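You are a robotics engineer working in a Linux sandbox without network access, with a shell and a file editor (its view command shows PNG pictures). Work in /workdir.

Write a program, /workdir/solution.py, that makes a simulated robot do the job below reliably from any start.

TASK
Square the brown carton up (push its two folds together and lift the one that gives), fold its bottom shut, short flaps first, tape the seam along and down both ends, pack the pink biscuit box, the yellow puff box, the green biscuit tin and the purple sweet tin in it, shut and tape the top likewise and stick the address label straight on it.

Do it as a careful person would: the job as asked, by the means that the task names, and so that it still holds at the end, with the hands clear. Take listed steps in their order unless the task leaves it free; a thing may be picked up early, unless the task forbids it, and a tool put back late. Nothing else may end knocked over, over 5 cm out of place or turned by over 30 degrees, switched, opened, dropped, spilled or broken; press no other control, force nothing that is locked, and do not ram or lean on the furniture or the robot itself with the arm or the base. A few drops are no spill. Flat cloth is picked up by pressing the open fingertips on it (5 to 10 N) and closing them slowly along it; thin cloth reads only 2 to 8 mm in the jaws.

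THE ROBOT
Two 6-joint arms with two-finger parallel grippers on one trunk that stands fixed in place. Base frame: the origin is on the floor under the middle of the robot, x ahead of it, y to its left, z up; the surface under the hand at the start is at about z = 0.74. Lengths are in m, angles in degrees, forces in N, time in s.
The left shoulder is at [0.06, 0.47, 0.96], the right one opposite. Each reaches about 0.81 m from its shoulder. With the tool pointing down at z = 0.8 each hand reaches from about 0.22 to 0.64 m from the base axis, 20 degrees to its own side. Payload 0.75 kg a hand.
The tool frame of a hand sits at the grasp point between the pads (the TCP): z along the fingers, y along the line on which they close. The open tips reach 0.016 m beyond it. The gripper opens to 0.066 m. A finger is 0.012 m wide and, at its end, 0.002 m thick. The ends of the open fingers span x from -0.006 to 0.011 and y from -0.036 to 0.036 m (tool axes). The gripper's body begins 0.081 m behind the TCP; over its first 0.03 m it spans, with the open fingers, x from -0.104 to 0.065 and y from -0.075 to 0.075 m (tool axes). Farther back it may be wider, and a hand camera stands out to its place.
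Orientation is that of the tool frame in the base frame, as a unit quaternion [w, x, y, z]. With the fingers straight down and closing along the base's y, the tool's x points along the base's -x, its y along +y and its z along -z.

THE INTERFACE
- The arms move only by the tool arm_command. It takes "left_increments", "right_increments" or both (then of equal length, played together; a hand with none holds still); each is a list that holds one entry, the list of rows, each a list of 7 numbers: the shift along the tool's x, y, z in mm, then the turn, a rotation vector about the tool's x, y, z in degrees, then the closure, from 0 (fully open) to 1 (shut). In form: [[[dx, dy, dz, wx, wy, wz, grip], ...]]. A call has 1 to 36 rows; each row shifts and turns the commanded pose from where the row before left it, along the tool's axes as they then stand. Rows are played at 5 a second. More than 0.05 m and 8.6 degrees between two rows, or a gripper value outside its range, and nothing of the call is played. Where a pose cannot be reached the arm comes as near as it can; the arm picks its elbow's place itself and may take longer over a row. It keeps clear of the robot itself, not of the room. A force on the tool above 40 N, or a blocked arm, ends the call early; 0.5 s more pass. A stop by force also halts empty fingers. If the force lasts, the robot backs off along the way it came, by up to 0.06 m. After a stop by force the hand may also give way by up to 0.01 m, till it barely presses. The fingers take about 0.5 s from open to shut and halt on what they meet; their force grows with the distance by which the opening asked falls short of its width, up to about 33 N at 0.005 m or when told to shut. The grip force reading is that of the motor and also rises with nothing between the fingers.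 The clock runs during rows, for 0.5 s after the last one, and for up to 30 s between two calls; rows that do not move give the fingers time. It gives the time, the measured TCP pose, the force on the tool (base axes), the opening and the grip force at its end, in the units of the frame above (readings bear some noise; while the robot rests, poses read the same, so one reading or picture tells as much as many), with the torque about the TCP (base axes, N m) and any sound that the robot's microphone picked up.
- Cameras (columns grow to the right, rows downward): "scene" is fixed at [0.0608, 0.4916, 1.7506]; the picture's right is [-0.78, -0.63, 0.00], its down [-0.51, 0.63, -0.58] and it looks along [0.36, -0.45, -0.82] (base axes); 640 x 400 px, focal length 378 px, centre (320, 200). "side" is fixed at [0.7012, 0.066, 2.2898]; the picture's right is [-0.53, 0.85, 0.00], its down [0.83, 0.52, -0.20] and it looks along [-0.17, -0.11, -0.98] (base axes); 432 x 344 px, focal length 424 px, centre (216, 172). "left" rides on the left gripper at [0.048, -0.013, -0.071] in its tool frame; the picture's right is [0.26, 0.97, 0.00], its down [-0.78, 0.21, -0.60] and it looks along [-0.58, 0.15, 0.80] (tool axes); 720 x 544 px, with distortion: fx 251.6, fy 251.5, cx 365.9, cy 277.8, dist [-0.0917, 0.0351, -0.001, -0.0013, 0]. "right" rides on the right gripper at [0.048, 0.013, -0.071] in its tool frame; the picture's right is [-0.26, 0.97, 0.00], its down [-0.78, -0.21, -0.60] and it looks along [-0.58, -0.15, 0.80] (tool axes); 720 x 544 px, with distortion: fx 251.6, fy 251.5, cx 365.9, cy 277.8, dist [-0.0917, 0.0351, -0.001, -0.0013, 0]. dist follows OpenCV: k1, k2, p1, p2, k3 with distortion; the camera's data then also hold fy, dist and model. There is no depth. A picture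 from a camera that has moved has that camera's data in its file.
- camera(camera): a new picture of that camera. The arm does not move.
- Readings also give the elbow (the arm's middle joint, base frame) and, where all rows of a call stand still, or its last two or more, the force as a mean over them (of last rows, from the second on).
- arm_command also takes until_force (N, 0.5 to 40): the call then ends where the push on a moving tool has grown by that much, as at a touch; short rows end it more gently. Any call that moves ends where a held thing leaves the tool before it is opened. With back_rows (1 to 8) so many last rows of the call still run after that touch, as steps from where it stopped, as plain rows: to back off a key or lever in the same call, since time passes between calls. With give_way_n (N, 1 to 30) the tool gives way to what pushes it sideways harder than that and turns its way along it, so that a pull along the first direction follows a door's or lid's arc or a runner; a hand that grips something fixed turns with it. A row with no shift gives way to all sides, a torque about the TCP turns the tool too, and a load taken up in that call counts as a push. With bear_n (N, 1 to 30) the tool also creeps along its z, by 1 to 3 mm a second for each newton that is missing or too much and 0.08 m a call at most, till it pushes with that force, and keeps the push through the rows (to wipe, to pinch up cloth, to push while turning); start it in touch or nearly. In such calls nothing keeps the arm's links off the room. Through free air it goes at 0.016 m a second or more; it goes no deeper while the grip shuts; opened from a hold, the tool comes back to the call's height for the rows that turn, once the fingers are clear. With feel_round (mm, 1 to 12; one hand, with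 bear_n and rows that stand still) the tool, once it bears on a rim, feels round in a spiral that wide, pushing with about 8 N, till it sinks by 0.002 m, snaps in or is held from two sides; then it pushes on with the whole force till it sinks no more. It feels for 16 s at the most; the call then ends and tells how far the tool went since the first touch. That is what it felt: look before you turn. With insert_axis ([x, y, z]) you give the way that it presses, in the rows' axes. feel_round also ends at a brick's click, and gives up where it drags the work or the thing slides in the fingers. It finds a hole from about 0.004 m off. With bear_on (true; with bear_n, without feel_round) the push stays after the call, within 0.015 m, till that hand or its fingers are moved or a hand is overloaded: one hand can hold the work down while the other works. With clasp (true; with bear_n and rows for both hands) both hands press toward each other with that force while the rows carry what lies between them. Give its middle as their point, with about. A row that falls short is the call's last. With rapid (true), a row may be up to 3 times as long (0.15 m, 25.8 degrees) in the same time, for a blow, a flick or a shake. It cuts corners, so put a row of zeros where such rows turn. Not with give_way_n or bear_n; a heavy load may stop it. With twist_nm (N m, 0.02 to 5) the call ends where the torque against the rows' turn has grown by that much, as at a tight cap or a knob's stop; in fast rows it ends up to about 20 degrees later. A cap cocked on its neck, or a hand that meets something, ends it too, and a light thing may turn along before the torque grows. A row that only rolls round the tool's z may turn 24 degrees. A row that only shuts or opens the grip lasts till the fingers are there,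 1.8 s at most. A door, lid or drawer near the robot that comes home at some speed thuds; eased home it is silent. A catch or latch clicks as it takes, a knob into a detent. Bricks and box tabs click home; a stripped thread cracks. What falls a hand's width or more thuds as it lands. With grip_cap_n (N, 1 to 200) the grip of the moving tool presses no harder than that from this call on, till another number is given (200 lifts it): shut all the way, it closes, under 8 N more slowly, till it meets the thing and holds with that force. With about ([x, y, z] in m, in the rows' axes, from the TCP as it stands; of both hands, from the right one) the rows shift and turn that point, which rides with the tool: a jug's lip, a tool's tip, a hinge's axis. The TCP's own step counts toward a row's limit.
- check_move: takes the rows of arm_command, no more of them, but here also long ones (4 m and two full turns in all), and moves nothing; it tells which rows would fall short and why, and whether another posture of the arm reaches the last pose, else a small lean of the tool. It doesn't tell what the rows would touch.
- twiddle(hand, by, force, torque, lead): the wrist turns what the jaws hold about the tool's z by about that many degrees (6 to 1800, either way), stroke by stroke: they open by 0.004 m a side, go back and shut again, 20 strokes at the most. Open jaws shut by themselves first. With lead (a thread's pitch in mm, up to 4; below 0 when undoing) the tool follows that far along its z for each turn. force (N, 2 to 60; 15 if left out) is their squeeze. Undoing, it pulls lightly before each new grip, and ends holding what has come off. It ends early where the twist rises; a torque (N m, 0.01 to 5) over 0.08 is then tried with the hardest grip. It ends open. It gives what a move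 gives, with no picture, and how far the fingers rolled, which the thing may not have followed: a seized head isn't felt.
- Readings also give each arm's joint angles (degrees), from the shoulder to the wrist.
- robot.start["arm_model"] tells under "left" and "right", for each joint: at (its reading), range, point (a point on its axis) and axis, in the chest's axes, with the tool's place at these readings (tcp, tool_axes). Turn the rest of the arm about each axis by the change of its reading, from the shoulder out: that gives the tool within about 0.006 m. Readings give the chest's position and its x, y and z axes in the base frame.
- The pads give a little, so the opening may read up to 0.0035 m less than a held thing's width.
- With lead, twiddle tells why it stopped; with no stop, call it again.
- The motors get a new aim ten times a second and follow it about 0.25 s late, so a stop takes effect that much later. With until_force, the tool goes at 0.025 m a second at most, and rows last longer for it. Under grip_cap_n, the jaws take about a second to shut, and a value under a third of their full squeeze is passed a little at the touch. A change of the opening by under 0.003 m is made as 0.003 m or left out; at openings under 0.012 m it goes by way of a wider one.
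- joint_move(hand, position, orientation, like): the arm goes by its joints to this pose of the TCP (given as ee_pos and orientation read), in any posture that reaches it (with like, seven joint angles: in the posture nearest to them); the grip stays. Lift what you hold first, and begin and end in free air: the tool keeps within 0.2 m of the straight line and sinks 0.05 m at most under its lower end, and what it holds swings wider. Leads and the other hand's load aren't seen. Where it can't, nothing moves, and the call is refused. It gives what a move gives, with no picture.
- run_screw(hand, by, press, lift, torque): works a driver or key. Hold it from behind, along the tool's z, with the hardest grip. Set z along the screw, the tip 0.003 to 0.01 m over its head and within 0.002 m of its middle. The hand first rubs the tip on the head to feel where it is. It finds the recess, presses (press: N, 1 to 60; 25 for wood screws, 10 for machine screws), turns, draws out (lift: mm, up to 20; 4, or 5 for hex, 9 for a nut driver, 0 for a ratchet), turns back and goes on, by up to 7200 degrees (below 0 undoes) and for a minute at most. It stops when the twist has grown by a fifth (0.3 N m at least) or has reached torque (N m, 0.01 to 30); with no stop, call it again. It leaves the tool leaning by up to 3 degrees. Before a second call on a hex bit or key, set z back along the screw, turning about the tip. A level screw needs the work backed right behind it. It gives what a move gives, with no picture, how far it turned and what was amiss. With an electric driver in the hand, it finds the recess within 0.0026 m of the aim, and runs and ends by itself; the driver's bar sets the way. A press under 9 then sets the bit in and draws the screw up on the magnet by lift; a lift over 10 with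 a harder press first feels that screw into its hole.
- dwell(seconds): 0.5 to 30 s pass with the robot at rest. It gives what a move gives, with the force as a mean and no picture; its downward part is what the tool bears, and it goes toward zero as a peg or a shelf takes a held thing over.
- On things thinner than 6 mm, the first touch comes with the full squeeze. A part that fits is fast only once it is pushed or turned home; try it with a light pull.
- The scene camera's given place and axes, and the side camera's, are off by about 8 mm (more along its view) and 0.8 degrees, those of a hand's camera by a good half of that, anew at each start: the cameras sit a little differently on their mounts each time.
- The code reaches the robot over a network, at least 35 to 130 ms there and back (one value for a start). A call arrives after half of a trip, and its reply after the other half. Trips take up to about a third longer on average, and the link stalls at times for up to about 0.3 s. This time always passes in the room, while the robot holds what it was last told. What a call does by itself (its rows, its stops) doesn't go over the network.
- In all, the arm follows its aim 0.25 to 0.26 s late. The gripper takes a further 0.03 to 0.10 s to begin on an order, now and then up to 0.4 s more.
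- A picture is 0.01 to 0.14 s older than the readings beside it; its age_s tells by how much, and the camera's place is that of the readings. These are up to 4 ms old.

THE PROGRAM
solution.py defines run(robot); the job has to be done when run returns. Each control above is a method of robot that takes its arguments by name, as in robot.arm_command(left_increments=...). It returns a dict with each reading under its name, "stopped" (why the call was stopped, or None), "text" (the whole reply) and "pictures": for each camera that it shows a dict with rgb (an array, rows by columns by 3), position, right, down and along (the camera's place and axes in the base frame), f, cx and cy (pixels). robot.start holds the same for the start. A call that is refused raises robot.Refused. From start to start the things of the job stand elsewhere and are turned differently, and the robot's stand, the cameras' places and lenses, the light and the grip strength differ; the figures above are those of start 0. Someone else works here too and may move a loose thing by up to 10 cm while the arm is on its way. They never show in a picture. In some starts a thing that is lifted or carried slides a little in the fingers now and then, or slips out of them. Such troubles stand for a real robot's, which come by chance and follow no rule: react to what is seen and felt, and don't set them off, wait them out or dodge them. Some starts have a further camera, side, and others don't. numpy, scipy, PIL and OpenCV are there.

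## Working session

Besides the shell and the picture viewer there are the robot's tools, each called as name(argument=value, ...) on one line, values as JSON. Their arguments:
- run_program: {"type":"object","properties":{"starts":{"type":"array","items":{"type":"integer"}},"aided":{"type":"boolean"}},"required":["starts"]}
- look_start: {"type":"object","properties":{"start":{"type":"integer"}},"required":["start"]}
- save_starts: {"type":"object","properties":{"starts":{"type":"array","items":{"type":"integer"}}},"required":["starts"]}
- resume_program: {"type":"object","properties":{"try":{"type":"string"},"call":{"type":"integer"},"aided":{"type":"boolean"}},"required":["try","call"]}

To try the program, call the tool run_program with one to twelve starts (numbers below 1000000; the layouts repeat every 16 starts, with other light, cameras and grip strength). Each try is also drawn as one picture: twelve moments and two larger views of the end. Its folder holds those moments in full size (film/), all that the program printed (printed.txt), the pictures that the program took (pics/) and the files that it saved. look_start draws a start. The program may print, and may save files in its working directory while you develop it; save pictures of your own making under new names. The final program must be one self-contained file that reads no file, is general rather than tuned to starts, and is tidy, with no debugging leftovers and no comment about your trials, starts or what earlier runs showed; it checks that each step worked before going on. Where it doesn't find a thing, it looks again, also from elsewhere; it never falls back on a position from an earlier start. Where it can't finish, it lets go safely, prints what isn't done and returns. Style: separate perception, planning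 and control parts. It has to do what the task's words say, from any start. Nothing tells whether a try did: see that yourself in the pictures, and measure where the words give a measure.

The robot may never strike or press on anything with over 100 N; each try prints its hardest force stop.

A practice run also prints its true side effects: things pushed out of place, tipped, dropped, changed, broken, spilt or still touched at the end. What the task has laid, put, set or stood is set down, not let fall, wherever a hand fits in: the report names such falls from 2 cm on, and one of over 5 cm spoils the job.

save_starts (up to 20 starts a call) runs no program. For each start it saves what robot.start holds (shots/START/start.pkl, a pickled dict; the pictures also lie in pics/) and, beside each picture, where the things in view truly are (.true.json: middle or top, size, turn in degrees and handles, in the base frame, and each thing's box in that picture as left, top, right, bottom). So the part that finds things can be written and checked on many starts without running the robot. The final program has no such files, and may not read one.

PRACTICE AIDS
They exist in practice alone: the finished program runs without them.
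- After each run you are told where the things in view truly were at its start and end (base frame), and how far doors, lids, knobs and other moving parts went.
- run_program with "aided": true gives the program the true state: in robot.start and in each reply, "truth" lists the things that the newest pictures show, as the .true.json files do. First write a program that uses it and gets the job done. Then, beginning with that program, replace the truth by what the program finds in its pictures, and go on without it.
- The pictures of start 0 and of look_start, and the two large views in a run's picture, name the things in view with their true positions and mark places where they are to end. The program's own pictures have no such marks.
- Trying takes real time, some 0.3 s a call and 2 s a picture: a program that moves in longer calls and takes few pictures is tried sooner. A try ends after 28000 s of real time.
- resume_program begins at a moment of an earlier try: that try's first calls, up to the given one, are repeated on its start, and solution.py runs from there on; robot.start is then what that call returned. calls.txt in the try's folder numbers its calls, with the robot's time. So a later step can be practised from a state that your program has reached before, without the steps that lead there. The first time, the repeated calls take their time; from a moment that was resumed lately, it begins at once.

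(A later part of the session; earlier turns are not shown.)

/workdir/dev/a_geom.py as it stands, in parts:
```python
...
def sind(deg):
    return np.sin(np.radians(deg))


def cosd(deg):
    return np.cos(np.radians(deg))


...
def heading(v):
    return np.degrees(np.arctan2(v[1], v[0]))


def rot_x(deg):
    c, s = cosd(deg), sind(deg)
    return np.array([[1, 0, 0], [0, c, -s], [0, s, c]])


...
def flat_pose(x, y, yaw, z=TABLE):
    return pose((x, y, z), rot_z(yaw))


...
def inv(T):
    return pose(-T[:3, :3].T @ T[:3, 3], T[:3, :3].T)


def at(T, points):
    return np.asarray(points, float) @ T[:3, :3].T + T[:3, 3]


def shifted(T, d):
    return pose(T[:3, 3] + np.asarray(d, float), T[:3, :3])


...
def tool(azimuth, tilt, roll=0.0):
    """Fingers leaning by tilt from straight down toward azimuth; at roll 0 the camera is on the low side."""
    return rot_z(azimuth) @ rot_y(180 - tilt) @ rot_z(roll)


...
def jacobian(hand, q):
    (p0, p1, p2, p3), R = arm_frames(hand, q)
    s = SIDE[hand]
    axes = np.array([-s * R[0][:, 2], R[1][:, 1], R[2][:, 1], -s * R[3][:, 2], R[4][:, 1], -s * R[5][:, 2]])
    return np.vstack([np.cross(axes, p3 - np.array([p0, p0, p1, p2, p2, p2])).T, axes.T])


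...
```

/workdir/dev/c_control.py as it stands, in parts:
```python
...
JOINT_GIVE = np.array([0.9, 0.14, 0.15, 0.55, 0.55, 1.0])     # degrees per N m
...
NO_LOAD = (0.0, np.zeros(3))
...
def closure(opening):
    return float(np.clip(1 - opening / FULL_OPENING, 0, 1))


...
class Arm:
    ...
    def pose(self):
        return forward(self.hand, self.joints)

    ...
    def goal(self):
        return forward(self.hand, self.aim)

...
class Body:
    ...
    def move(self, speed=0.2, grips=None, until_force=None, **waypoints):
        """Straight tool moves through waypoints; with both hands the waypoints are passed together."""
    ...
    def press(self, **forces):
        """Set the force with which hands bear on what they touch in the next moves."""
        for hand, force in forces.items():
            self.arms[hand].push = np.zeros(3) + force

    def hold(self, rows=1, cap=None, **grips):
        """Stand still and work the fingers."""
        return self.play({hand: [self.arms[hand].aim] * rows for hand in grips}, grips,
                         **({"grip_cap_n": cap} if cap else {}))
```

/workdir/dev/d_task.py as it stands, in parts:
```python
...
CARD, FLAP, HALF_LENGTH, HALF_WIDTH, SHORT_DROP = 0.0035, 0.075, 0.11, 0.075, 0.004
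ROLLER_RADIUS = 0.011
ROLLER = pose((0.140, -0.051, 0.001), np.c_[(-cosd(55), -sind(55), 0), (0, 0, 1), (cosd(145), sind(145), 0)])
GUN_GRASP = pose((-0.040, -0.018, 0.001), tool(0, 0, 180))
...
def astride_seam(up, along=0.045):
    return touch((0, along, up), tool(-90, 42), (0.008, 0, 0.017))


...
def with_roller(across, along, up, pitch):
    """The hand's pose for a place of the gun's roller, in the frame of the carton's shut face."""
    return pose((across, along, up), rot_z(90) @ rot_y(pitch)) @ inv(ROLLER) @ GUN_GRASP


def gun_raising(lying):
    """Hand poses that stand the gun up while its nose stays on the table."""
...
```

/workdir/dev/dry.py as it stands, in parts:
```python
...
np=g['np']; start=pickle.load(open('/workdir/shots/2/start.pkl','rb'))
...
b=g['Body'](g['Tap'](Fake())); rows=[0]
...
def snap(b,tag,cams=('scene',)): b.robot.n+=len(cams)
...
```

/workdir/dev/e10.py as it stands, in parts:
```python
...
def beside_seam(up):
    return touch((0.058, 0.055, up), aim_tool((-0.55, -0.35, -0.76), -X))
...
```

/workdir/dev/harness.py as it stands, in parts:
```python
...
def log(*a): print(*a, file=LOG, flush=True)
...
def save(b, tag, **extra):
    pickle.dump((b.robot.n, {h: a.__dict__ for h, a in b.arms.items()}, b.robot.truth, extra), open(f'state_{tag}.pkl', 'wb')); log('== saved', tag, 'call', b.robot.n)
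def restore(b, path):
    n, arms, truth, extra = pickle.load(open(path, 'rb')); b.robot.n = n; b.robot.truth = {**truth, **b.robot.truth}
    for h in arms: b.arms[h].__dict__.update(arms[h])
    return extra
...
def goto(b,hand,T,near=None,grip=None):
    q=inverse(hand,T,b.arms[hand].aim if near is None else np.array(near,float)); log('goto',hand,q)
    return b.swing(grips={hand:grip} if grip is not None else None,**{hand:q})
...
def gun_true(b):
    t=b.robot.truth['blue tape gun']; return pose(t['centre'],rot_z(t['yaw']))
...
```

View /workdir/v/a.png

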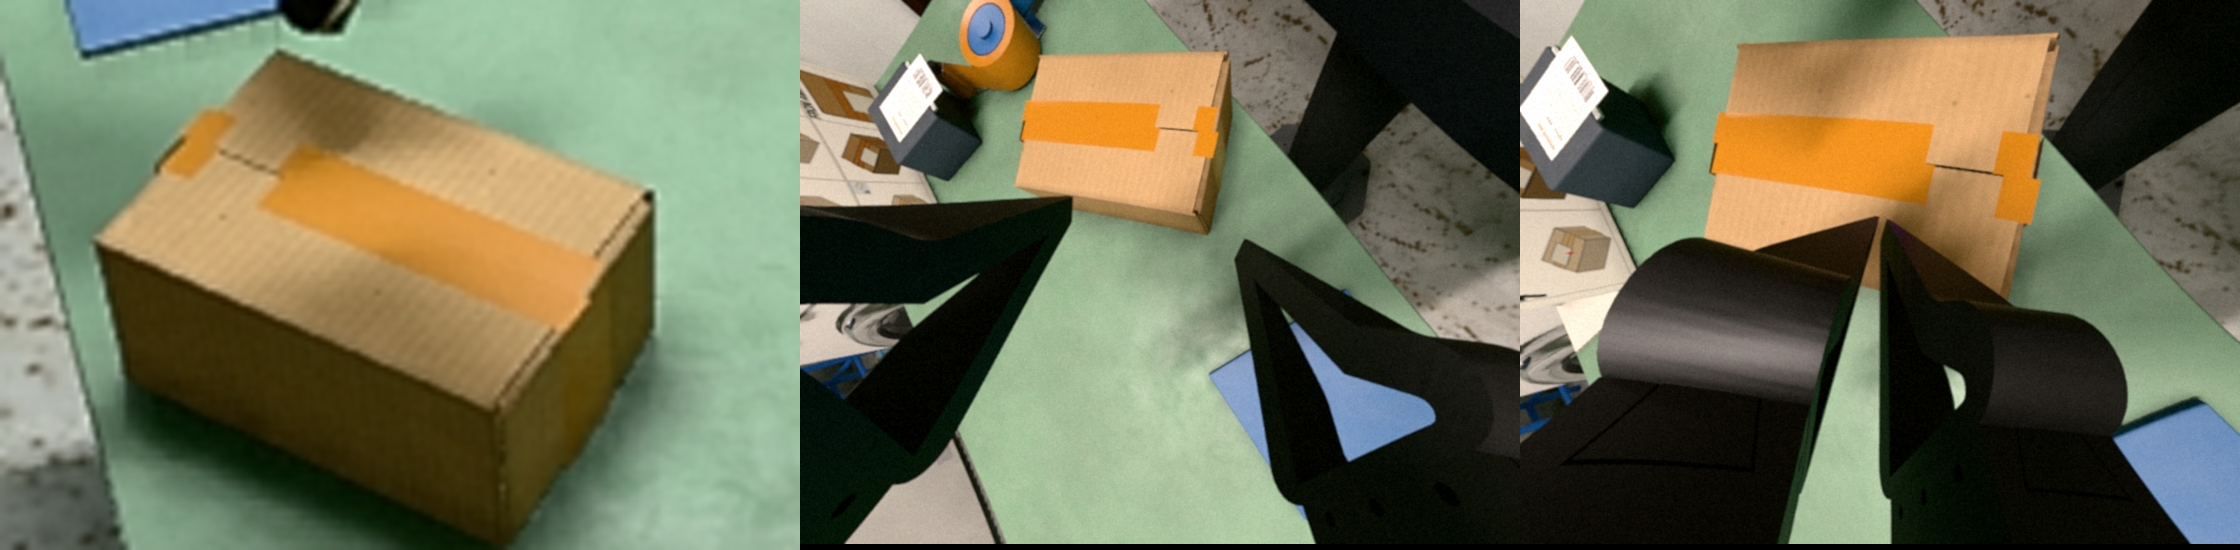

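```bash
cd /workdir/runs/068_start2; python3 /workdir/dev/mont.py s373_*scene.png s378_*scene.png s380_*scene.png s382_*scene.png s384_*scene.png s386_*scene.png s389_*scene.png s391_*scene.png -g 0.75 -c 4 -s 3.2 --crop 185,150,335,280 -r
```

```text
(no output)
```

View /workdir/v/a.png

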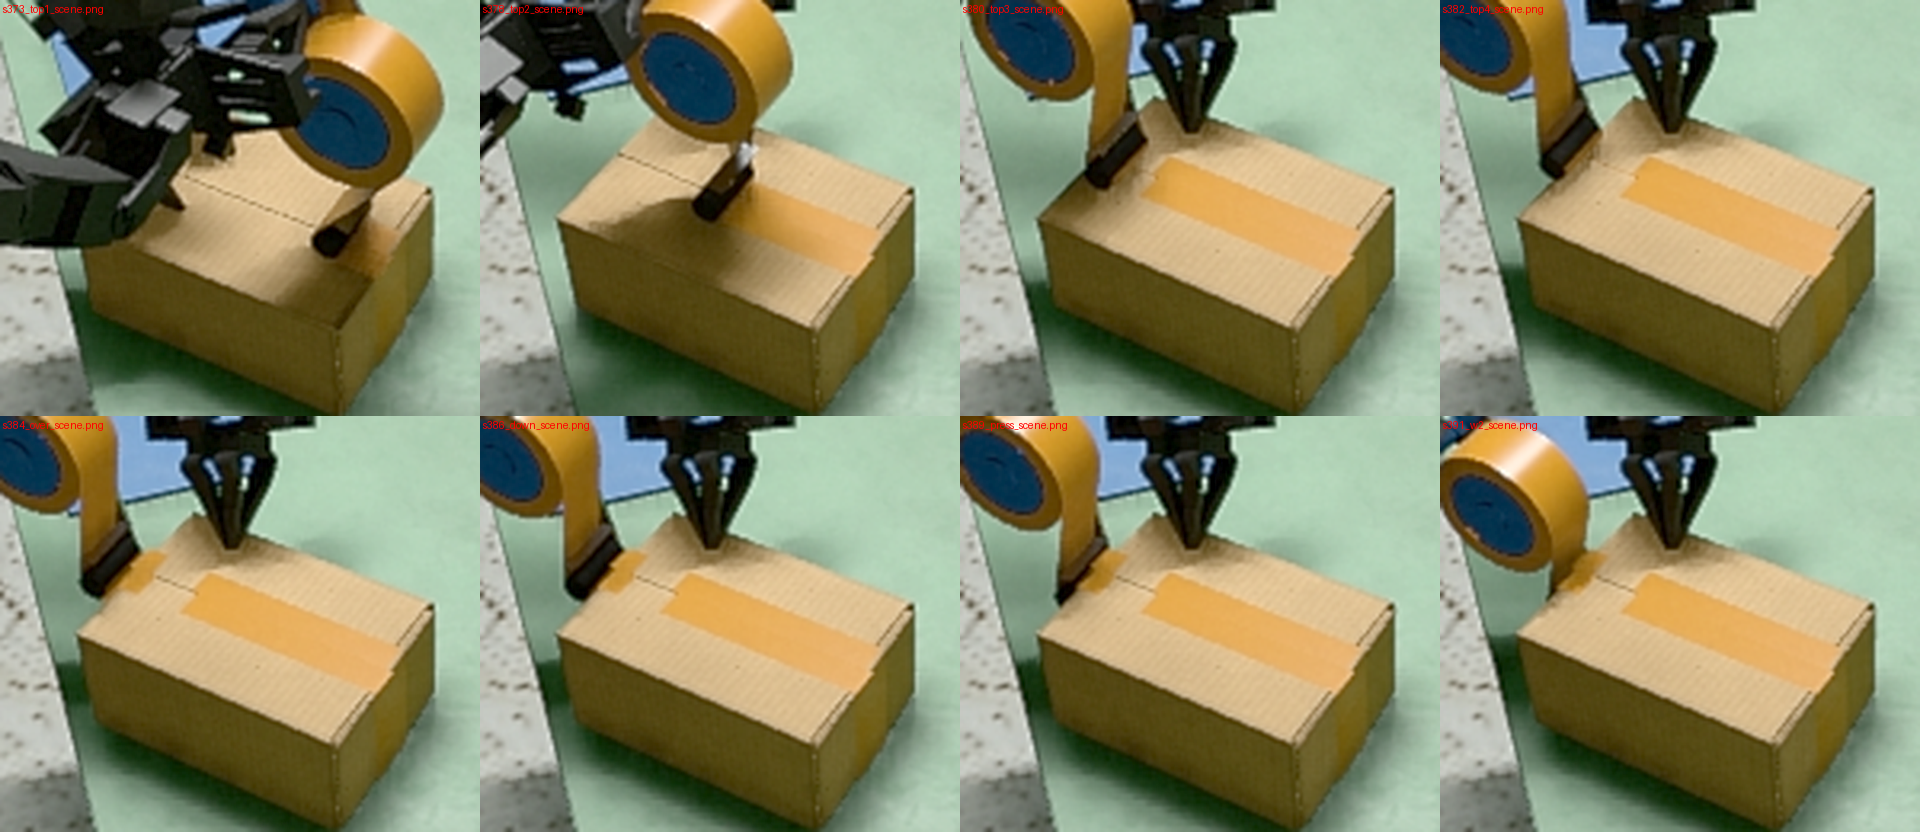

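```bash
cd /workdir/dev; cat > e11.py <<'E'
def gs(b,tag,cams=('scene',)):
    R=b.arms['right']; snap(b,tag,cams) if cams else None
    t=b.robot.truth['blue tape gun']; G=inv(b.S)@R.pose@inv(GUN_GRASP)@ROLLER; V=b.S[:3,:3]
    log('   ',tag,'roller',G[:3,3],'pitch', round(-np.degrees(np.arcsin(G[2,0])),1),'side',round(np.degrees(np.arcsin(G[2,1])),1),'yaw',round(heading(-G[:3,1]),1),'F',(V.T@R.force).round(1),'gm',(V.T@(gun_true(b)-R.pose@inv(GUN_GRASP))[:3,3]*1000).round(1),'hd',(V.T@(np.array(t['handles'][0])-at(R.pose@inv(GUN_GRASP),(-0.0934,-0.017,0)))*1000).round(1),t['tilt'],R.width)
def experiment(b):
    S=restore(b,'../068_start2/state_beside.pkl')['S']; L,R=b.arms['left'],b.arms['right']; b.S=S
    V=S[:3,:3]; E=HALF_LENGTH+CARD; r=ROLLER_RADIUS
    b.press(right=-13*Z)
    b.move(0.04,right=S@with_roller(0,0.03,CARD+r,-10)); gs(b,'top2')
    b.move(0.04,right=S@with_roller(0,0.10,CARD+r,10)); gs(b,'top3')
    for f in (10,8,6,4,2,0):
        b.press(right=-f*Z); b.hold(2,right=1); gs(b,f'f{f}',())
E
./mk e11.py
```

```text
(no output)
```

resume_program(try="068_start2", call=376, aided=true)

```text
start 2: the program ran to its end; ended at 529 s after 10 calls; force stops 0; side effects: post carton front top is still touched; post gun is still touched; picture: runs/069_start2/film.png
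truly, at the start (base frame, m): brown carton middle [0.45, 0.045, 0.742], turned -90.0 degrees; pink biscuit box middle [0.372, 0.39, 0.766], turned -90.0 degrees; brown carton inside top [0.407, 0.045, 0.818], turned -90.0 degrees; yellow puff box middle [0.468, 0.39, 0.766], turned -90.0 degrees; green biscuit tin middle [0.372, 0.282, 0.766], turned -90.0 degrees; purple sweet tin middle [0.468, 0.282, 0.766], turned -90.0 degrees; address label middle [0.654, -0.345, 0.815], turned -90.0 degrees; order board middle [0.42, 0.345, 0.744], turned -90.0 degrees; brown carton back bottom flap middle [0.363, -0.105, 0.751], turned to 0.0 degrees (shut 90.0, open 0.0); brown carton front bottom flap middle [0.363, 0.045, 0.742], turned to 0.0 degrees (shut 90.0, open 0.0); brown carton left bottom flap middle [0.367, 0.08, 0.748], turned to 0.0 degrees (shut 90.0, open 0.0); brown carton right bottom flap middle [0.367, -0.14, 0.744], turned to -0.0 degrees (shut 90.0, open 0.0); brown carton back wall middle [0.45, -0.105, 0.751], turned to 178.0 degrees (shut 90.0, open 0.0); brown carton left wall middle [0.45, 0.08, 0.748], turned to 2.0 degrees (shut 90.0, open 0.0); brown carton right wall middle [0.45, -0.14, 0.744], turned to 2.0 degrees (shut 90.0, open 0.0); brown carton back top flap middle [0.536, -0.105, 0.751], turned to 0.0 degrees (shut 90.0, open 0.0)
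truly, at the end (base frame, m): brown carton middle [0.486, 0.016, 0.79], turned -49.0 degrees; green biscuit tin middle [0.456, -0.02, 0.802], turned -49.0 degrees; address label middle [0.654, -0.345, 0.815], turned -90.0 degrees; brown carton front top flap middle [0.457, -0.009, 0.838], turned to 90.5 degrees (shut 90.0, open 0.0); brown carton left top flap middle [0.383, 0.021, 0.829], turned to 98.1 degrees (shut 90.0, open 0.0); blue tape gun middle [0.321, 0.082, 0.983], turned -46.0 degrees; brown carton left wall middle [0.357, 0.048, 0.79], turned to 87.7 degrees (shut 90.0, open 0.0); brown carton back top flap middle [0.402, -0.064, 0.838], turned to 90.5 degrees (shut 90.0, open 0.0); brown carton right top flap middle [0.477, -0.093, 0.829], turned to 97.4 degrees (shut 90.0, open 0.0); brown carton back wall middle [0.373, -0.089, 0.79], turned to 92.3 degrees (shut 90.0, open 0.0); brown carton right wall middle [0.503, -0.121, 0.79], turned to 87.7 degrees (shut 90.0, open 0.0); order board middle [0.42, 0.345, 0.744], turned -90.0 degrees
truly, parts that move: brown carton back bottom flap turns from 90 (shut) to 0 (open) degrees: 0 at the start, 0 to 0 on the way, 0 at the end; brown carton front bottom flap turns from 90 (shut) to 0 (open) degrees: 0 at the start, 0 to 0 on the way, 0 at the end; brown carton left bottom flap turns from 90 (shut) to 0 (open) degrees: 0 at the start, 0 to 0 on the way, 0 at the end; brown carton right bottom flap turns from 90 (shut) to 0 (open) degrees: -0 at the start, -0 to -0 on the way, -0 at the end; brown carton back wall turns from 90 (shut) to 0 (open) degrees: 178 at the start, 92.3 to 178 on the way, 92.3 at the end; brown carton left wall turns from 90 (shut) to 0 (open) degrees: 2 at the start, 2 to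 87.7 on the way, 87.7 at the end; brown carton right wall turns from 90 (shut) to 0 (open) degrees: 2 at the start, 2 to 87.7 on the way, 87.7 at the end; brown carton back top flap turns from 90 (shut) to 0 (open) degrees: 0 at the start, 0 to 90.5 on the way, 90.5 at the end
```

```bash
cd /workdir; dev/last "s*scene.png" -c 4 -s 3 --crop 185,150,335,280 | cut -c1-200
```

```text
069_start2/
   ! 377 519.3 heard: rip, rip
378 top2 carton [0.486, 0.016, 0.79] yaw -49.0 tilt 90 bbf~90 btf=90 bw=92 fbf~90 ftf=90 lbf~90 ltf=98 lw=88 rbf~90 rtf=97 rw=88 
    top2 roller [-0.005  0.017  0.008] pitch -7.6 side 1.3 yaw -0.2 F [-3.9 -2.7  4.3] gm [ 1.  -0.1  3.8] hd [-2.1  6.2 -2.3] 89 0.0224
   ! 379 523.3 heard: rip, rip, rip
380 top3 carton [0.486, 0.016, 0.79] yaw -49.0 tilt 90 bbf~90 btf=90 bw=92 fbf~90 ftf=91 lbf~90 ltf=98 lw=88 rbf~90 rtf=97 rw=88 
    top3 roller [-0.007  0.092  0.003] pitch 11.4 side 2.0 yaw -0.5 F [-3.7 -3.9  1.4] gm [0.2 0.4 4.2] hd [-3.2  5.3 -2.8] 88 0.0224
    f10 roller [-0.007  0.094  0.003] pitch 11.1 side 1.8 yaw -0.5 F [-3.  -4.   0.1] gm [1.1 0.2 3.5] hd [-2.8  4.7 -3. ] 89 0.0224
    f8 roller [-0.006  0.095  0.003] pitch 10.8 side 1.7 yaw -0.3 F [-2.4 -2.7 -1. ] gm [ 0.9 -0.3  4.2] hd [-2.6  4.4 -3.7] 89 0.0224
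    f6 roller [-0.005  0.096  0.005] pitch 10.6 side 1.4 yaw -0.4 F [-3.1 -2.9 -2. ] gm [0.7 0.4 3.4] hd [-3.3  4.4 -2.7] 89 0.0224
    f4 roller [-0.005  0.095  0.005] pitch 10.8 side 1.4 yaw -0.5 F [-2.6 -2.4 -2. ] gm [0.6 0.7 3.1] hd [-2.8  4.  -2.8] 89 0.0224
    f2 roller [-0.002  0.096  0.008] pitch 11.0 side 0.7 yaw -0.1 F [-1.4 -0.6 -2.1] gm [-0.   0.7  1.6] hd [-3.   3.  -2.1] 90 0.0221
    f0 roller [-0.002  0.095  0.009] pitch 11.1 side 0.4 yaw -0.2 F [-1.4 -0.9 -2.7] gm [0.7 0.3 1.4] hd [-2.2  2.6 -1.1] 90 0.0218
```

View /workdir/v/a.png

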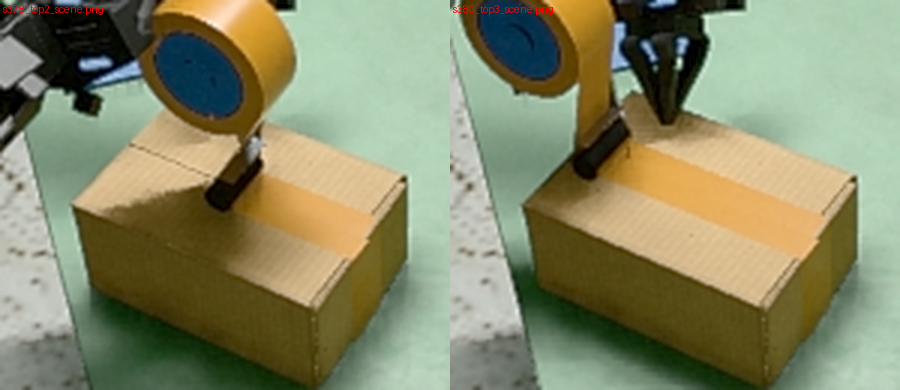

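```bash
cd /workdir/dev; head -12 ../runs/051_start2/log.txt | cut -c1-120; python3 - <<'E'
s=open('e11.py').read()
s=s[:s.index('def experiment')]
s=s.replace("'gm',","'M',(V.T@R.torque).round(2),'gm',")
open('gs.txt','w').write(s)
s+='''def experiment(b):
    S=restore(b,'../068_start2/state_ready.pkl')['S']; L,R=b.arms['left'],b.arms['right']; b.S=S
    R.push_point=(inv(GUN_GRASP)@ROLLER)[:3,3]; V=S[:3,:3]
    E=HALF_LENGTH+CARD; r=ROLLER_RADIUS
    J=jacobian('right',R.aim); lever=R.goal[:3,:3]@R.push_point; Jr=J[:3]+np.cross(J[3:].T,lever).T; log(V.T@Jr@np.diag(np.radians(JOINT_GIVE))@Jr.T@V*1000)
    b.press(left=-18*Z); b.hold(2,left=0)
    b.move(0.04,right=S@with_roller(0,-E-r-0.002,-0.055,-72)); gs(b,'near')
    b.press(right=V@(0,7,0)); b.move(0.02,right=S@with_roller(0,-E-r,-0.055,-72)); b.hold(2,right=1); gs(b,'touch')
    for u in np.arange(-0.049,0.0,0.006):
        b.move(0.03,right=S@with_roller(0,-E-r,u,-72)); gs(b,f'u{u:.3f}')
    b.press(right=0); b.move(0.05,right=S@with_roller(0,-E-r-0.05,0.0,-72)); gs(b,'off'); b.move(0.05,right=S@with_roller(0,-E-r-0.09,0.05,-72)); gs(b,'off2')
'''
open('e11.py','w').write(s)
E
./mk e11.py
```

```text
150 touch carton [0.373, -0.085, 0.864] yaw -45.0 tilt 90 bbf=90 btf~1 bw=92 fbf=90 ftf=1 lbf=97 ltf~0 lw=88 rbf=96 rtf~
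150 touch l p [0.394 0.003 0.93 ] err [-0.2 -0.2 -0.6] F [-1.3  0.4 17.9] M [ 0.22 -0.08  0.25] w 0.065
150 touch r p [ 0.611 -0.212  0.977] err [-1.5  4.4 -4.8] F [ 9.6 -2.5 -7.2] M [-0.57 -0.46 -0.07] w 0.0218
    gun-model [2.2 2.8 2.6] {'yaw': 133.0, 'tilt': 92, 'foot_top_z': [0.773, 1.099], 'handles': [[0.633, -0.231, 1.023]]
   ! 151 210.4 heard: rip
152 wall carton [0.373, -0.085, 0.864] yaw -45.0 tilt 90 bbf=90 btf~1 bw=92 fbf=90 ftf=1 lbf=97 ltf~0 lw=88 rbf=96 rtf~-
152 wall l p [0.393 0.003 0.93 ] err [-0.5  0.3 -0.6] F [-1.4  1.4 15.1] M [-0.11 -0.13 -0.09] w 0.065
152 wall r p [ 0.607 -0.208  1.018] err [-5.5  8.5 -8.8] F [ 4.2 -3.  -8.7] M [-0.5  -0.69 -0.02] w 0.0218
    gun-model [2.9 2.7 1.8] {'yaw': 134.0, 'tilt': 91, 'foot_top_z': [0.812, 1.141], 'handles': [[0.628, -0.225, 1.065]]
   ! 153 212.3 heard: rip
156 edge carton [0.373, -0.085, 0.864] yaw -45.0 tilt 90 bbf=90 btf~1 bw=92 fbf=90 ftf=1 lbf=97 ltf~0 lw=88 rbf=96 rtf~-
156 edge l p [0.393 0.003 0.93 ] err [-0.5  0.2 -0.6] F [-0.7  1.8 14.4] M [-0.08 -0.14 -0.05] w 0.065
```

resume_program(try="068_start2", call=360, aided=true)

```text
start 2: the program ran to its end; ended at 509 s after 28 calls; force stops 0; side effects: post carton back top is still touched; post carton front top is still touched; post gun is still touched; picture: runs/070_start2/film.png
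truly, at the start (base frame, m): brown carton middle [0.45, 0.045, 0.742], turned -90.0 degrees; pink biscuit box middle [0.372, 0.39, 0.766], turned -90.0 degrees; brown carton inside top [0.407, 0.045, 0.818], turned -90.0 degrees; yellow puff box middle [0.468, 0.39, 0.766], turned -90.0 degrees; green biscuit tin middle [0.372, 0.282, 0.766], turned -90.0 degrees; purple sweet tin middle [0.468, 0.282, 0.766], turned -90.0 degrees; address label middle [0.654, -0.345, 0.815], turned -90.0 degrees; order board middle [0.42, 0.345, 0.744], turned -90.0 degrees; brown carton back bottom flap middle [0.363, -0.105, 0.751], turned to 0.0 degrees (shut 90.0, open 0.0); brown carton front bottom flap middle [0.363, 0.045, 0.742], turned to 0.0 degrees (shut 90.0, open 0.0); brown carton left bottom flap middle [0.367, 0.08, 0.748], turned to 0.0 degrees (shut 90.0, open 0.0); brown carton right bottom flap middle [0.367, -0.14, 0.744], turned to -0.0 degrees (shut 90.0, open 0.0); brown carton back wall middle [0.45, -0.105, 0.751], turned to 178.0 degrees (shut 90.0, open 0.0); brown carton left wall middle [0.45, 0.08, 0.748], turned to 2.0 degrees (shut 90.0, open 0.0); brown carton right wall middle [0.45, -0.14, 0.744], turned to 2.0 degrees (shut 90.0, open 0.0); brown carton back top flap middle [0.536, -0.105, 0.751], turned to 0.0 degrees (shut 90.0, open 0.0)
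truly, at the end (base frame, m): brown carton middle [0.483, 0.015, 0.79], turned -48.0 degrees; green biscuit tin middle [0.455, -0.021, 0.802], turned -49.0 degrees; address label middle [0.654, -0.345, 0.815], turned -90.0 degrees; brown carton left top flap middle [0.38, 0.018, 0.829], turned to 98.1 degrees (shut 90.0, open 0.0); brown carton front top flap middle [0.455, -0.011, 0.838], turned to 90.5 degrees (shut 90.0, open 0.0); blue tape gun middle [0.658, -0.285, 0.963], turned 130.0 degrees; brown carton back top flap middle [0.401, -0.066, 0.838], turned to 90.5 degrees (shut 90.0, open 0.0); brown carton left wall middle [0.353, 0.045, 0.79], turned to 87.7 degrees (shut 90.0, open 0.0); brown carton back wall middle [0.373, -0.092, 0.79], turned to 92.3 degrees (shut 90.0, open 0.0); brown carton right top flap middle [0.476, -0.095, 0.829], turned to 97.4 degrees (shut 90.0, open 0.0); brown carton right wall middle [0.502, -0.122, 0.79], turned to 87.7 degrees (shut 90.0, open 0.0); label feeder middle [0.68, -0.345, 0.777], turned -90.0 degrees; carton leaflet middle [0.875, -0.385, 0.873], turned -90.0 degrees; order board middle [0.42, 0.345, 0.744], turned -90.0 degrees
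truly, parts that move: brown carton back bottom flap turns from 90 (shut) to 0 (open) degrees: 0 at the start, 0 to 0 on the way, 0 at the end; brown carton front bottom flap turns from 90 (shut) to 0 (open) degrees: 0 at the start, 0 to 0 on the way, 0 at the end; brown carton left bottom flap turns from 90 (shut) to 0 (open) degrees: 0 at the start, 0 to 0 on the way, 0 at the end; brown carton right bottom flap turns from 90 (shut) to 0 (open) degrees: -0 at the start, -0 to -0 on the way, -0 at the end; brown carton back wall turns from 90 (shut) to 0 (open) degrees: 178 at the start, 92.3 to 178 on the way, 92.3 at the end; brown carton left wall turns from 90 (shut) to 0 (open) degrees: 2 at the start, 2 to 87.7 on the way, 87.7 at the end; brown carton right wall turns from 90 (shut) to 0 (open) degrees: 2 at the start, 2 to 87.7 on the way, 87.7 at the end; brown carton back top flap turns from 90 (shut) to 0 (open) degrees: 0 at the start, 0 to 90.5 on the way, 90.5 at the end
```

```bash
cd /workdir; dev/last "s*off*scene.png" -c 4 -s 4 --crop 220,170,370,300 | grep -v "carton \[" | cut -c1-200
```

```text
070_start2/
[[0.648 0.305 0.743]
 [0.305 5.469 0.049]
 [0.743 0.049 1.692]]
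    near roller [-0.002 -0.127 -0.058] pitch -71.8 side 0.4 yaw 0.2 F [ 5.5 -2.5 -9.2] M [-0.15  0.13  0.  ] gm [4.8 1.2 2.4] hd [2.8 1.7 3.4] 91 0.0218
   ! 364 496.5 heard: rip
    touch roller [-0.001 -0.125 -0.063] pitch -69.2 side -0.1 yaw 0.7 F [ 4.7 -8.6 -7.9] M [-0.72  0.08  0.07] gm [4.5 0.5 3.1] hd [2.  1.9 3.3] 92 0.0218
    u-0.049 roller [-0.    -0.123 -0.06 ] pitch -68.9 side 0.0 yaw 0.9 F [ 5.  -8.  -9.3] M [-0.79 -0.12  0.03] gm [4.3 0.1 2.2] hd [2.6 2.6 4.2] 92 0.0218
    u-0.043 roller [-0.    -0.122 -0.056] pitch -68.4 side 0.0 yaw 1.2 F [ 5.2 -7.4 -9.8] M [-0.79 -0.13  0.08] gm [ 4.6 -0.2  2.5] hd [1.9 3.7 4.2] 92 0.0221
   ! 371 500.1 heard: rip
    u-0.037 roller [-0.    -0.122 -0.051] pitch -68.0 side 0.0 yaw 1.3 F [ 4.6 -7.2 -9.4] M [-0.84 -0.14  0.02] gm [4.4 0.5 2.6] hd [2.5 3.  4. ] 92 0.0221
    u-0.031 roller [-0.    -0.122 -0.045] pitch -67.8 side 0.1 yaw 1.3 F [ 4.6 -6.8 -9.8] M [-0.82 -0.18  0.05] gm [4.2 0.  2.4] hd [2.1 3.7 3.7] 92 0.0221
   ! 375 501.8 heard: snap, rip
    u-0.025 roller [ 0.    -0.122 -0.039] pitch -67.9 side 0.1 yaw 1.3 F [  4.5  -6.7 -10. ] M [-0.79 -0.18  0.  ] gm [4.  0.1 2.3] hd [1.8 3.9 3.6] 92 0.0221
   ! 377 502.7 heard: rip
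    u-0.019 roller [-0.001 -0.122 -0.033] pitch -67.7 side 0.1 yaw 1.4 F [ 5.  -7.6 -8.4] M [-0.82 -0.15  0.05] gm [ 4.4 -0.4  1.8] hd [1.5 3.8 4. ] 92 0.0221
    u-0.013 roller [-0.001 -0.122 -0.027] pitch -67.8 side 0.2 yaw 1.4 F [ 6.5 -8.2 -9.1] M [-0.82 -0.21  0.03] gm [ 4.7 -0.4  2.5] hd [1.7 3.9 3.7] 92 0.0221
    u-0.007 roller [-0.001 -0.122 -0.021] pitch -67.7 side 0.1 yaw 1.4 F [ 5.6 -8.  -9.6] M [-0.87 -0.14  0.05] gm [ 4.4 -0.4  2.1] hd [1.4 3.8 4.3] 92 0.0221
    u-0.001 roller [-0.001 -0.121 -0.016] pitch -67.8 side 0.2 yaw 1.4 F [ 5.3 -8.1 -9.2] M [-0.84 -0.17  0.03] gm [ 4.5 -0.7  2.5] hd [1.5 3.6 3.8] 92 0.0221
    off roller [-0.003 -0.174 -0.004] pitch -71.8 side 0.3 yaw 0.1 F [-4.9  2.9 -2.3] M [-0.08 -0.09  0.03] gm [5.7 0.3 2.4] hd [3.  4.3 3.4] 91 0.0221
   ! 387 509.2 heard: snap
    off2 roller [-0.001 -0.213  0.041] pitch -72.1 side 0.4 yaw -0.0 F [ 0.5 -0.5 -8.2] M [-0.07 -0.1   0.06] gm [5.6 0.8 2.1] hd [2.9 3.8 3.4] 91 0.0221
```

View /workdir/v/a.png

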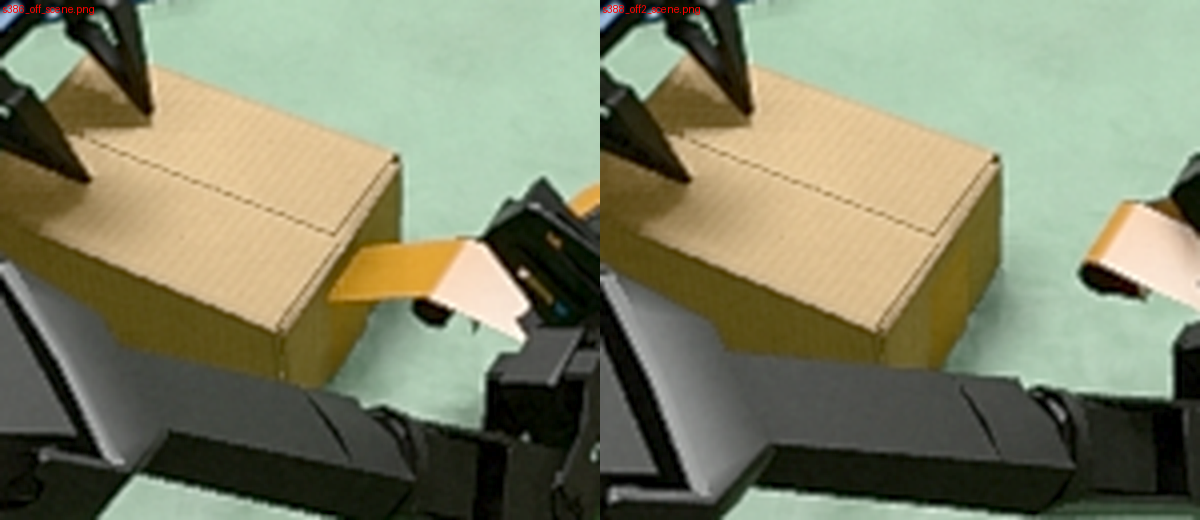

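```bash
cd /workdir/dev; cat gs.txt > e11.py; cat >> e11.py <<'E'
def look_at(b,hand,target,azimuth,down,dist):
    m=b.arms[hand].mount; R=tool(azimuth,90-down-30); d=R@m[:3,2]
    return pose(np.asarray(target)-d*dist-R@m[:3,3],R)
def experiment(b):
    S=restore(b,'../068_start2/state_ready.pkl')['S']; L,R=b.arms['left'],b.arms['right']; b.S=S
    R.push_point=(inv(GUN_GRASP)@ROLLER)[:3,3]; V=S[:3,:3]
    E=HALF_LENGTH+CARD; r=ROLLER_RADIUS; top=0.0015
    def roller(): return at(inv(S)@R.pose,R.push_point)
    def roll(tag,speed,push,*way):
        b.press(right=V@(0,*push)); b.move(speed,right=[S@with_roller(0,*w) for w in way]); gs(b,tag)
    b.press(left=-18*Z); b.hold(2,left=0)
    roll('near',0.04,(0,0),(-E-r-0.008,-0.038,-72))
    roll('touch',0.02,(7,1),(-E-r,-0.038,-72))
    roll('wall',0.03,(7,4),(-E-r,-0.002,-65))
    for a,p,f in ((30,-55,6),(60,-45,6),(90,-35,8)):
        roll(f'e{a}',0.04,(f*cosd(a)+3*sind(a),-f*sind(a)+4*cosd(a)),(-E-r*cosd(a),top+r*sind(a),p))
    sink=0
    def along(y,p,f=9):
        nonlocal sink
        roll(f'y{y}',0.04,(3,-f),(y,top+r+sink,p)); sink=np.clip(roller()[2]-top-r,-0.015,0.01)
    along(-0.09,-28); along(-0.05,-25)
    b.press(left=0); b.move(0.08,left=[S@astride_seam(0.025),S@beside_seam(0.03),S@beside_seam(0.008)],grips={'left':closure(0.002)}); b.press(left=-15*Z); b.move(0.04,left=S@beside_seam(0.0))
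    along(0.01,-25); along(0.06,-20); along(0.09,0,8); along(0.108,22,7); save(b,'edge',S=S,sink=sink)
    roll('over',0.03,(2,-3),(E+r+0.01,top+r*0.5+sink,22))
    roll('down',0.03,(0,0),(E+r+0.006,-0.003+sink/2,22))
    roll('press',0.03,(-7,0),(E+r,-0.003+sink/2,22))
    roll('w',0.03,(-7,-2),(E+r,-0.036+sink/2,22)); save(b,'w',S=S)
    for p in (15,10,5,0): roll(f'p{p}',0.04,(-7,0),(E+r,-0.036+sink/2,p))
    roll('off',0.04,(0,0),(E+r+0.03,-0.036,0))
    b.press(left=0); b.move(0.1,left=S@beside_seam(0.05)); 
    b.move(0.1,right=[S@with_roller(0,E+r+0.05,0.03,-20),S@with_roller(0,0.0,0.15,-20)])
    G0=flat_pose(0.459,-0.368,10,0.769); T=G0@pose(GUN_GRASP[:3,3],rot_x(6)@GUN_GRASP[:3,:3]); ps=gun_raising(shifted(G0,(-0.05,0,0)))
    goto(b,'right',shifted(ps[-1],(0,0,0.2)),near=(-15,20,110,-70,-80,-10)); b.move(0.15,right=shifted(ps[-1],(0,0,0.01))); R.load=(0.25,np.zeros(3))
    b.move(0.1,right=ps[::-1]); b.move(0.05,right=T); R.load=NO_LOAD; R.push_point=np.zeros(3); b.hold(2,right=1)
    b.hold(4,right=closure(0.05)); b.move(0.1,right=T@pose((0,0,-0.15)))
    goto(b,'right',pose((0.40,-0.38,1.0),tool(10,0)),near=(10,0,100,0,80,0),grip=0)
    b.move(0.15,left=shifted(L.goal,(0,0.1,0.08)),grips={'left':0})
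    goto(b,'left',look_at(b,'left',at(S,(0,0.11,-0.03)),-50,40,0.2),near=(30,0,100,0,60,0),grip=0); snap(b,'end',('left',))
    goto(b,'right',look_at(b,'right',at(S,(0,-0.11,-0.03)),110,55,0.2),near=(30,0,100,0,60,0)); snap(b,'end',('right',))
    goto(b,'right',look_at(b,'right',(0.875,-0.385,0.89),0,15,0.2),near=(0,0,100,0,0,0)); snap(b,'leaflet',('right',)); save(b,'taped',S=S)
E
./mk e11.py; python3 dry.py
```

```text
call 393 right jump 3.0 room 1.6 [   9.   26.  116. -170.  -39.   -9.] [   6.    8.  108. -173.  -65.   -6.]
call 394 right jump 5.0 room 1.6 [   6.    8.  108. -173.  -65.   -6.] [ 15.  -0. 102.   0.  78.   5.]
dry ok, calls 401 seconds 80.80000000000001
```

resume_program(try="068_start2", call=360, aided=true)

```text
start 2: the program ran to its end; ended at 580 s after 62 calls; force stops 0; side effects: none; picture: runs/071_start2/film.png
truly, at the start (base frame, m): brown carton middle [0.45, 0.045, 0.742], turned -90.0 degrees; pink biscuit box middle [0.372, 0.39, 0.766], turned -90.0 degrees; brown carton inside top [0.407, 0.045, 0.818], turned -90.0 degrees; yellow puff box middle [0.468, 0.39, 0.766], turned -90.0 degrees; green biscuit tin middle [0.372, 0.282, 0.766], turned -90.0 degrees; purple sweet tin middle [0.468, 0.282, 0.766], turned -90.0 degrees; address label middle [0.654, -0.345, 0.815], turned -90.0 degrees; order board middle [0.42, 0.345, 0.744], turned -90.0 degrees; brown carton back bottom flap middle [0.363, -0.105, 0.751], turned to 0.0 degrees (shut 90.0, open 0.0); brown carton front bottom flap middle [0.363, 0.045, 0.742], turned to 0.0 degrees (shut 90.0, open 0.0); brown carton left bottom flap middle [0.367, 0.08, 0.748], turned to 0.0 degrees (shut 90.0, open 0.0); brown carton right bottom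 flap middle [0.367, -0.14, 0.744], turned to -0.0 degrees (shut 90.0, open 0.0); brown carton back wall middle [0.45, -0.105, 0.751], turned to 178.0 degrees (shut 90.0, open 0.0); brown carton left wall middle [0.45, 0.08, 0.748], turned to 2.0 degrees (shut 90.0, open 0.0); brown carton right wall middle [0.45, -0.14, 0.744], turned to 2.0 degrees (shut 90.0, open 0.0); brown carton back top flap middle [0.536, -0.105, 0.751], turned to 0.0 degrees (shut 90.0, open 0.0)
truly, at the end (base frame, m): brown carton middle [0.416, 0.098, 0.79], turned -48.0 degrees; address label middle [0.654, -0.345, 0.815], turned -90.0 degrees; brown carton left top flap middle [0.312, 0.102, 0.829], turned to 98.1 degrees (shut 90.0, open 0.0); brown carton left wall middle [0.286, 0.129, 0.79], turned to 87.7 degrees (shut 90.0, open 0.0); brown carton back top flap middle [0.333, 0.018, 0.838], turned to 90.5 degrees (shut 90.0, open 0.0); brown carton front top flap middle [0.387, 0.073, 0.838], turned to 90.5 degrees (shut 90.0, open 0.0); carton leaflet middle [0.875, -0.385, 0.873], turned -90.0 degrees; brown carton back wall middle [0.305, -0.008, 0.79], turned to 92.3 degrees (shut 90.0, open 0.0); label feeder middle [0.68, -0.345, 0.777], turned -90.0 degrees; brown carton right top flap middle [0.408, -0.011, 0.829], turned to 97.4 degrees (shut 90.0, open 0.0); brown carton right wall middle [0.435, -0.038, 0.79], turned to 87.7 degrees (shut 90.0, open 0.0); blue tape gun middle [0.468, -0.368, 0.769], turned 10.0 degrees; order board middle [0.42, 0.345, 0.744], turned -90.0 degrees
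truly, parts that move: brown carton back bottom flap turns from 90 (shut) to 0 (open) degrees: 0 at the start, 0 to 0 on the way, 0 at the end; brown carton front bottom flap turns from 90 (shut) to 0 (open) degrees: 0 at the start, 0 to 0 on the way, 0 at the end; brown carton left bottom flap turns from 90 (shut) to 0 (open) degrees: 0 at the start, 0 to 0 on the way, 0 at the end; brown carton right bottom flap turns from 90 (shut) to 0 (open) degrees: -0 at the start, -0 to -0 on the way, -0 at the end; brown carton back wall turns from 90 (shut) to 0 (open) degrees: 178 at the start, 92.3 to 178 on the way, 92.3 at the end; brown carton left wall turns from 90 (shut) to 0 (open) degrees: 2 at the start, 2 to 87.7 on the way, 87.7 at the end; brown carton right wall turns from 90 (shut) to 0 (open) degrees: 2 at the start, 2 to 87.7 on the way, 87.7 at the end; brown carton back top flap turns from 90 (shut) to 0 (open) degrees: 0 at the start, 0 to 90.5 on the way, 90.5 at the end
```

```bash
cd /workdir; dev/last "s*left.png s*right.png" -c 3 -s 1 | grep -v "carton \[" | cut -c1-200
```

```text
071_start2/
    near roller [-0.001 -0.134 -0.042] pitch -71.6 side 0.0 yaw 0.3 F [ 5.2 -2.4 -9.4] M [-0.13 -0.06  0.06] gm [4.7 1.2 2.4] hd [3.1 1.3 2.3] 92 0.0218
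   ! 364 496.9 heard: rip
    touch roller [ 0.    -0.125 -0.045] pitch -69.5 side -0.1 yaw 0.4 F [ 4.5 -8.6 -7.6] M [-0.79  0.15  0.07] gm [4.7 0.2 3. ] hd [2.2 2.1 3.4] 92 0.0218
   ! 366 499.4 heard: rip
    wall roller [ 0.003 -0.12  -0.005] pitch -62.8 side -0.8 yaw 1.3 F [ 6.8 -7.7 -8.8] M [-0.7  -0.16  0.01] gm [ 4.1 -0.1  2.4] hd [1.8 4.3 3.9] 93 0.0221
    e30 roller [ 0.001 -0.119  0.001] pitch -52.5 side 0.1 yaw 1.2 F [ 5.7 -7.4 -7.9] M [-0.77 -0.08  0.14] gm [ 3.6 -0.2  2.6] hd [0.7 4.4 3.4] 92 0.0221
    e60 roller [-0.001 -0.117  0.004] pitch -42.8 side 0.6 yaw 1.3 F [ 5.4 -5.8 -5.6] M [-0.52 -0.1   0.1 ] gm [3.3 0.6 3. ] hd [-0.1  5.4  3.1] 91 0.0221
   ! 372 504.4 heard: rip
    e90 roller [-0.007 -0.118 -0.005] pitch -33.3 side 2.2 yaw 0.2 F [ 5.6 -3.5 -7.1] M [-0.41  0.03  0.06] gm [ 3.6 -0.3  2.9] hd [0.2 5.4 2.1] 89 0.0221
   ! 374 506.2 heard: rip
    y-0.09 roller [-0.01  -0.112 -0.006] pitch -24.3 side 2.6 yaw -1.0 F [ 6.4 -6.7 -6.7] M [-0.76  0.01  0.15] gm [ 3.6 -0.3  3.5] hd [-0.4  6.9  0.9] 90 0.0224
    y-0.05 roller [-0.007 -0.085 -0.015] pitch -20.2 side 1.9 yaw -2.0 F [ 1.4 -7.9 -1.7] M [-1.04  0.09  0.13] gm [ 3.1 -5.4  6.6] hd [-2.1 13.2 -5.4] 90 0.0251
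   ! 380 516.7 heard: rip
    y0.01 roller [-0.01  -0.012 -0.019] pitch -21.2 side 2.8 yaw -0.8 F [-4.3 -6.7 -2.5] M [-0.8   0.17  0.14] gm [ 3.2 -0.4 -3. ] hd [-3.7  1.9 -3.6] 91 0.0218
   ! 382 519.2 heard: rip
    y0.06 roller [-0.008  0.021 -0.019] pitch -15.1 side 2.6 yaw -2.1 F [-4.6 -8.8 -2.8] M [-1.03  0.12  0.13] gm [ 2.4 -7.3  1.1] hd [-5.   8.7 -9.8] 91 0.0244
   ! 384 522.3 heard: rip
    y0.09 roller [-0.007  0.1   -0.008] pitch 0.9 side 1.0 yaw 1.3 F [-4.  -3.8  2.1] M [-0.36  0.09  0.08] gm [ 2.8 -7.7  5.6] hd [ -6.8   6.8 -14.1] 92 0.0257
    y0.108 roller [-0.01   0.12  -0.012] pitch 22.1 side 1.0 yaw 1.2 F [-3.7 -4.1  0.5] M [-0.16  0.03  0.15] gm [ 3.  -6.4  5.2] hd [ -6.9  -1.8 -12.3] 90 0.0244
== saved edge call 387
    over roller [-0.005  0.139 -0.007] pitch 23.2 side 0.3 yaw 0.7 F [-4.6 -4.6  0.9] M [-0.28  0.08  0.1 ] gm [ 1.9 -6.8  3.6] hd [ -6.2  -2.2 -11.2] 91 0.0238
    down roller [-0.001  0.128 -0.007] pitch 23.5 side -0.1 yaw -0.1 F [ 4.8  3.9 -2.8] M [-0.18  0.11  0.12] gm [ 1.5 -6.9  3.8] hd [ -6.3  -2.3 -11.5] 91 0.0238
    press roller [ 0.011  0.08  -0.003] pitch 24.1 side -0.8 yaw -4.7 F [ 5.5  4.  -3.6] M [-0.07  0.14  0.05] gm [ 0.6 -6.6  2.7] hd [-6.  -2.4 -9.8] 91 0.0234
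    w roller [ 0.01   0.082 -0.015] pitch 29.4 side -1.5 yaw -2.8 F [-3.5  0.6  6.1] M [-1.1   0.14  0.07] gm [ 1.8 -5.1  6.3] hd [ -5.6  -2.  -11.6] 92 0.0241
== saved w call 395
    p15 roller [ 0.012  0.084 -0.012] pitch 22.1 side -2.1 yaw -2.6 F [2.3 5.2 1.9] M [-0.91  0.12 -0.19] gm [ 0.8 -6.2  6. ] hd [ -5.3  -0.6 -12.5] 93 0.0241
    p10 roller [ 0.014  0.084 -0.01 ] pitch 17.3 side -2.6 yaw -2.2 F [3.5 5.8 2.6] M [-0.95  0.02 -0.05] gm [ 0.7 -6.5  5.5] hd [ -4.   1. -12.] 93 0.0244
    p5 roller [ 0.014  0.084 -0.007] pitch 12.4 side -2.8 yaw -1.9 F [3.4 6.  5.7] M [-0.97  0.11 -0.15] gm [ 0.9 -7.   4.8] hd [ -4.    1.6 -12.8] 93 0.0244
    p0 roller [ 0.015  0.085 -0.005] pitch 7.7 side -3.1 yaw -1.7 F [1.2 6.1 6.7] M [-1.03  0.23 -0.16] gm [ 0.5 -6.5  4.3] hd [ -3.8   3.  -11.8] 93 0.0244
   ! 404 536.7 heard: rip
    off roller [ 0.007  0.134 -0.014] pitch 6.0 side -1.8 yaw 0.0 F [-3.2 -3.7  5.4] M [-1.08 -0.12  0.  ] gm [ 1.3 -8.7  7.2] hd [ -4.9   5.3 -16.2] 93 0.0257
   ! 407 541.9 heard: rip, snap
goto right [-15.113   0.173 117.74  -82.906 -76.878  26.269]
goto right [ 14.826  -0.409 102.028  -0.     78.381   4.826]
goto left [ 61.325  11.824 116.083  -7.15   32.655  16.687]
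goto right [ 28.886  36.791  66.438   5.09   76.05  -82.311]
goto right [ 10.804  51.006  49.505 -13.124  35.717  18.404]
== saved taped call 422
```

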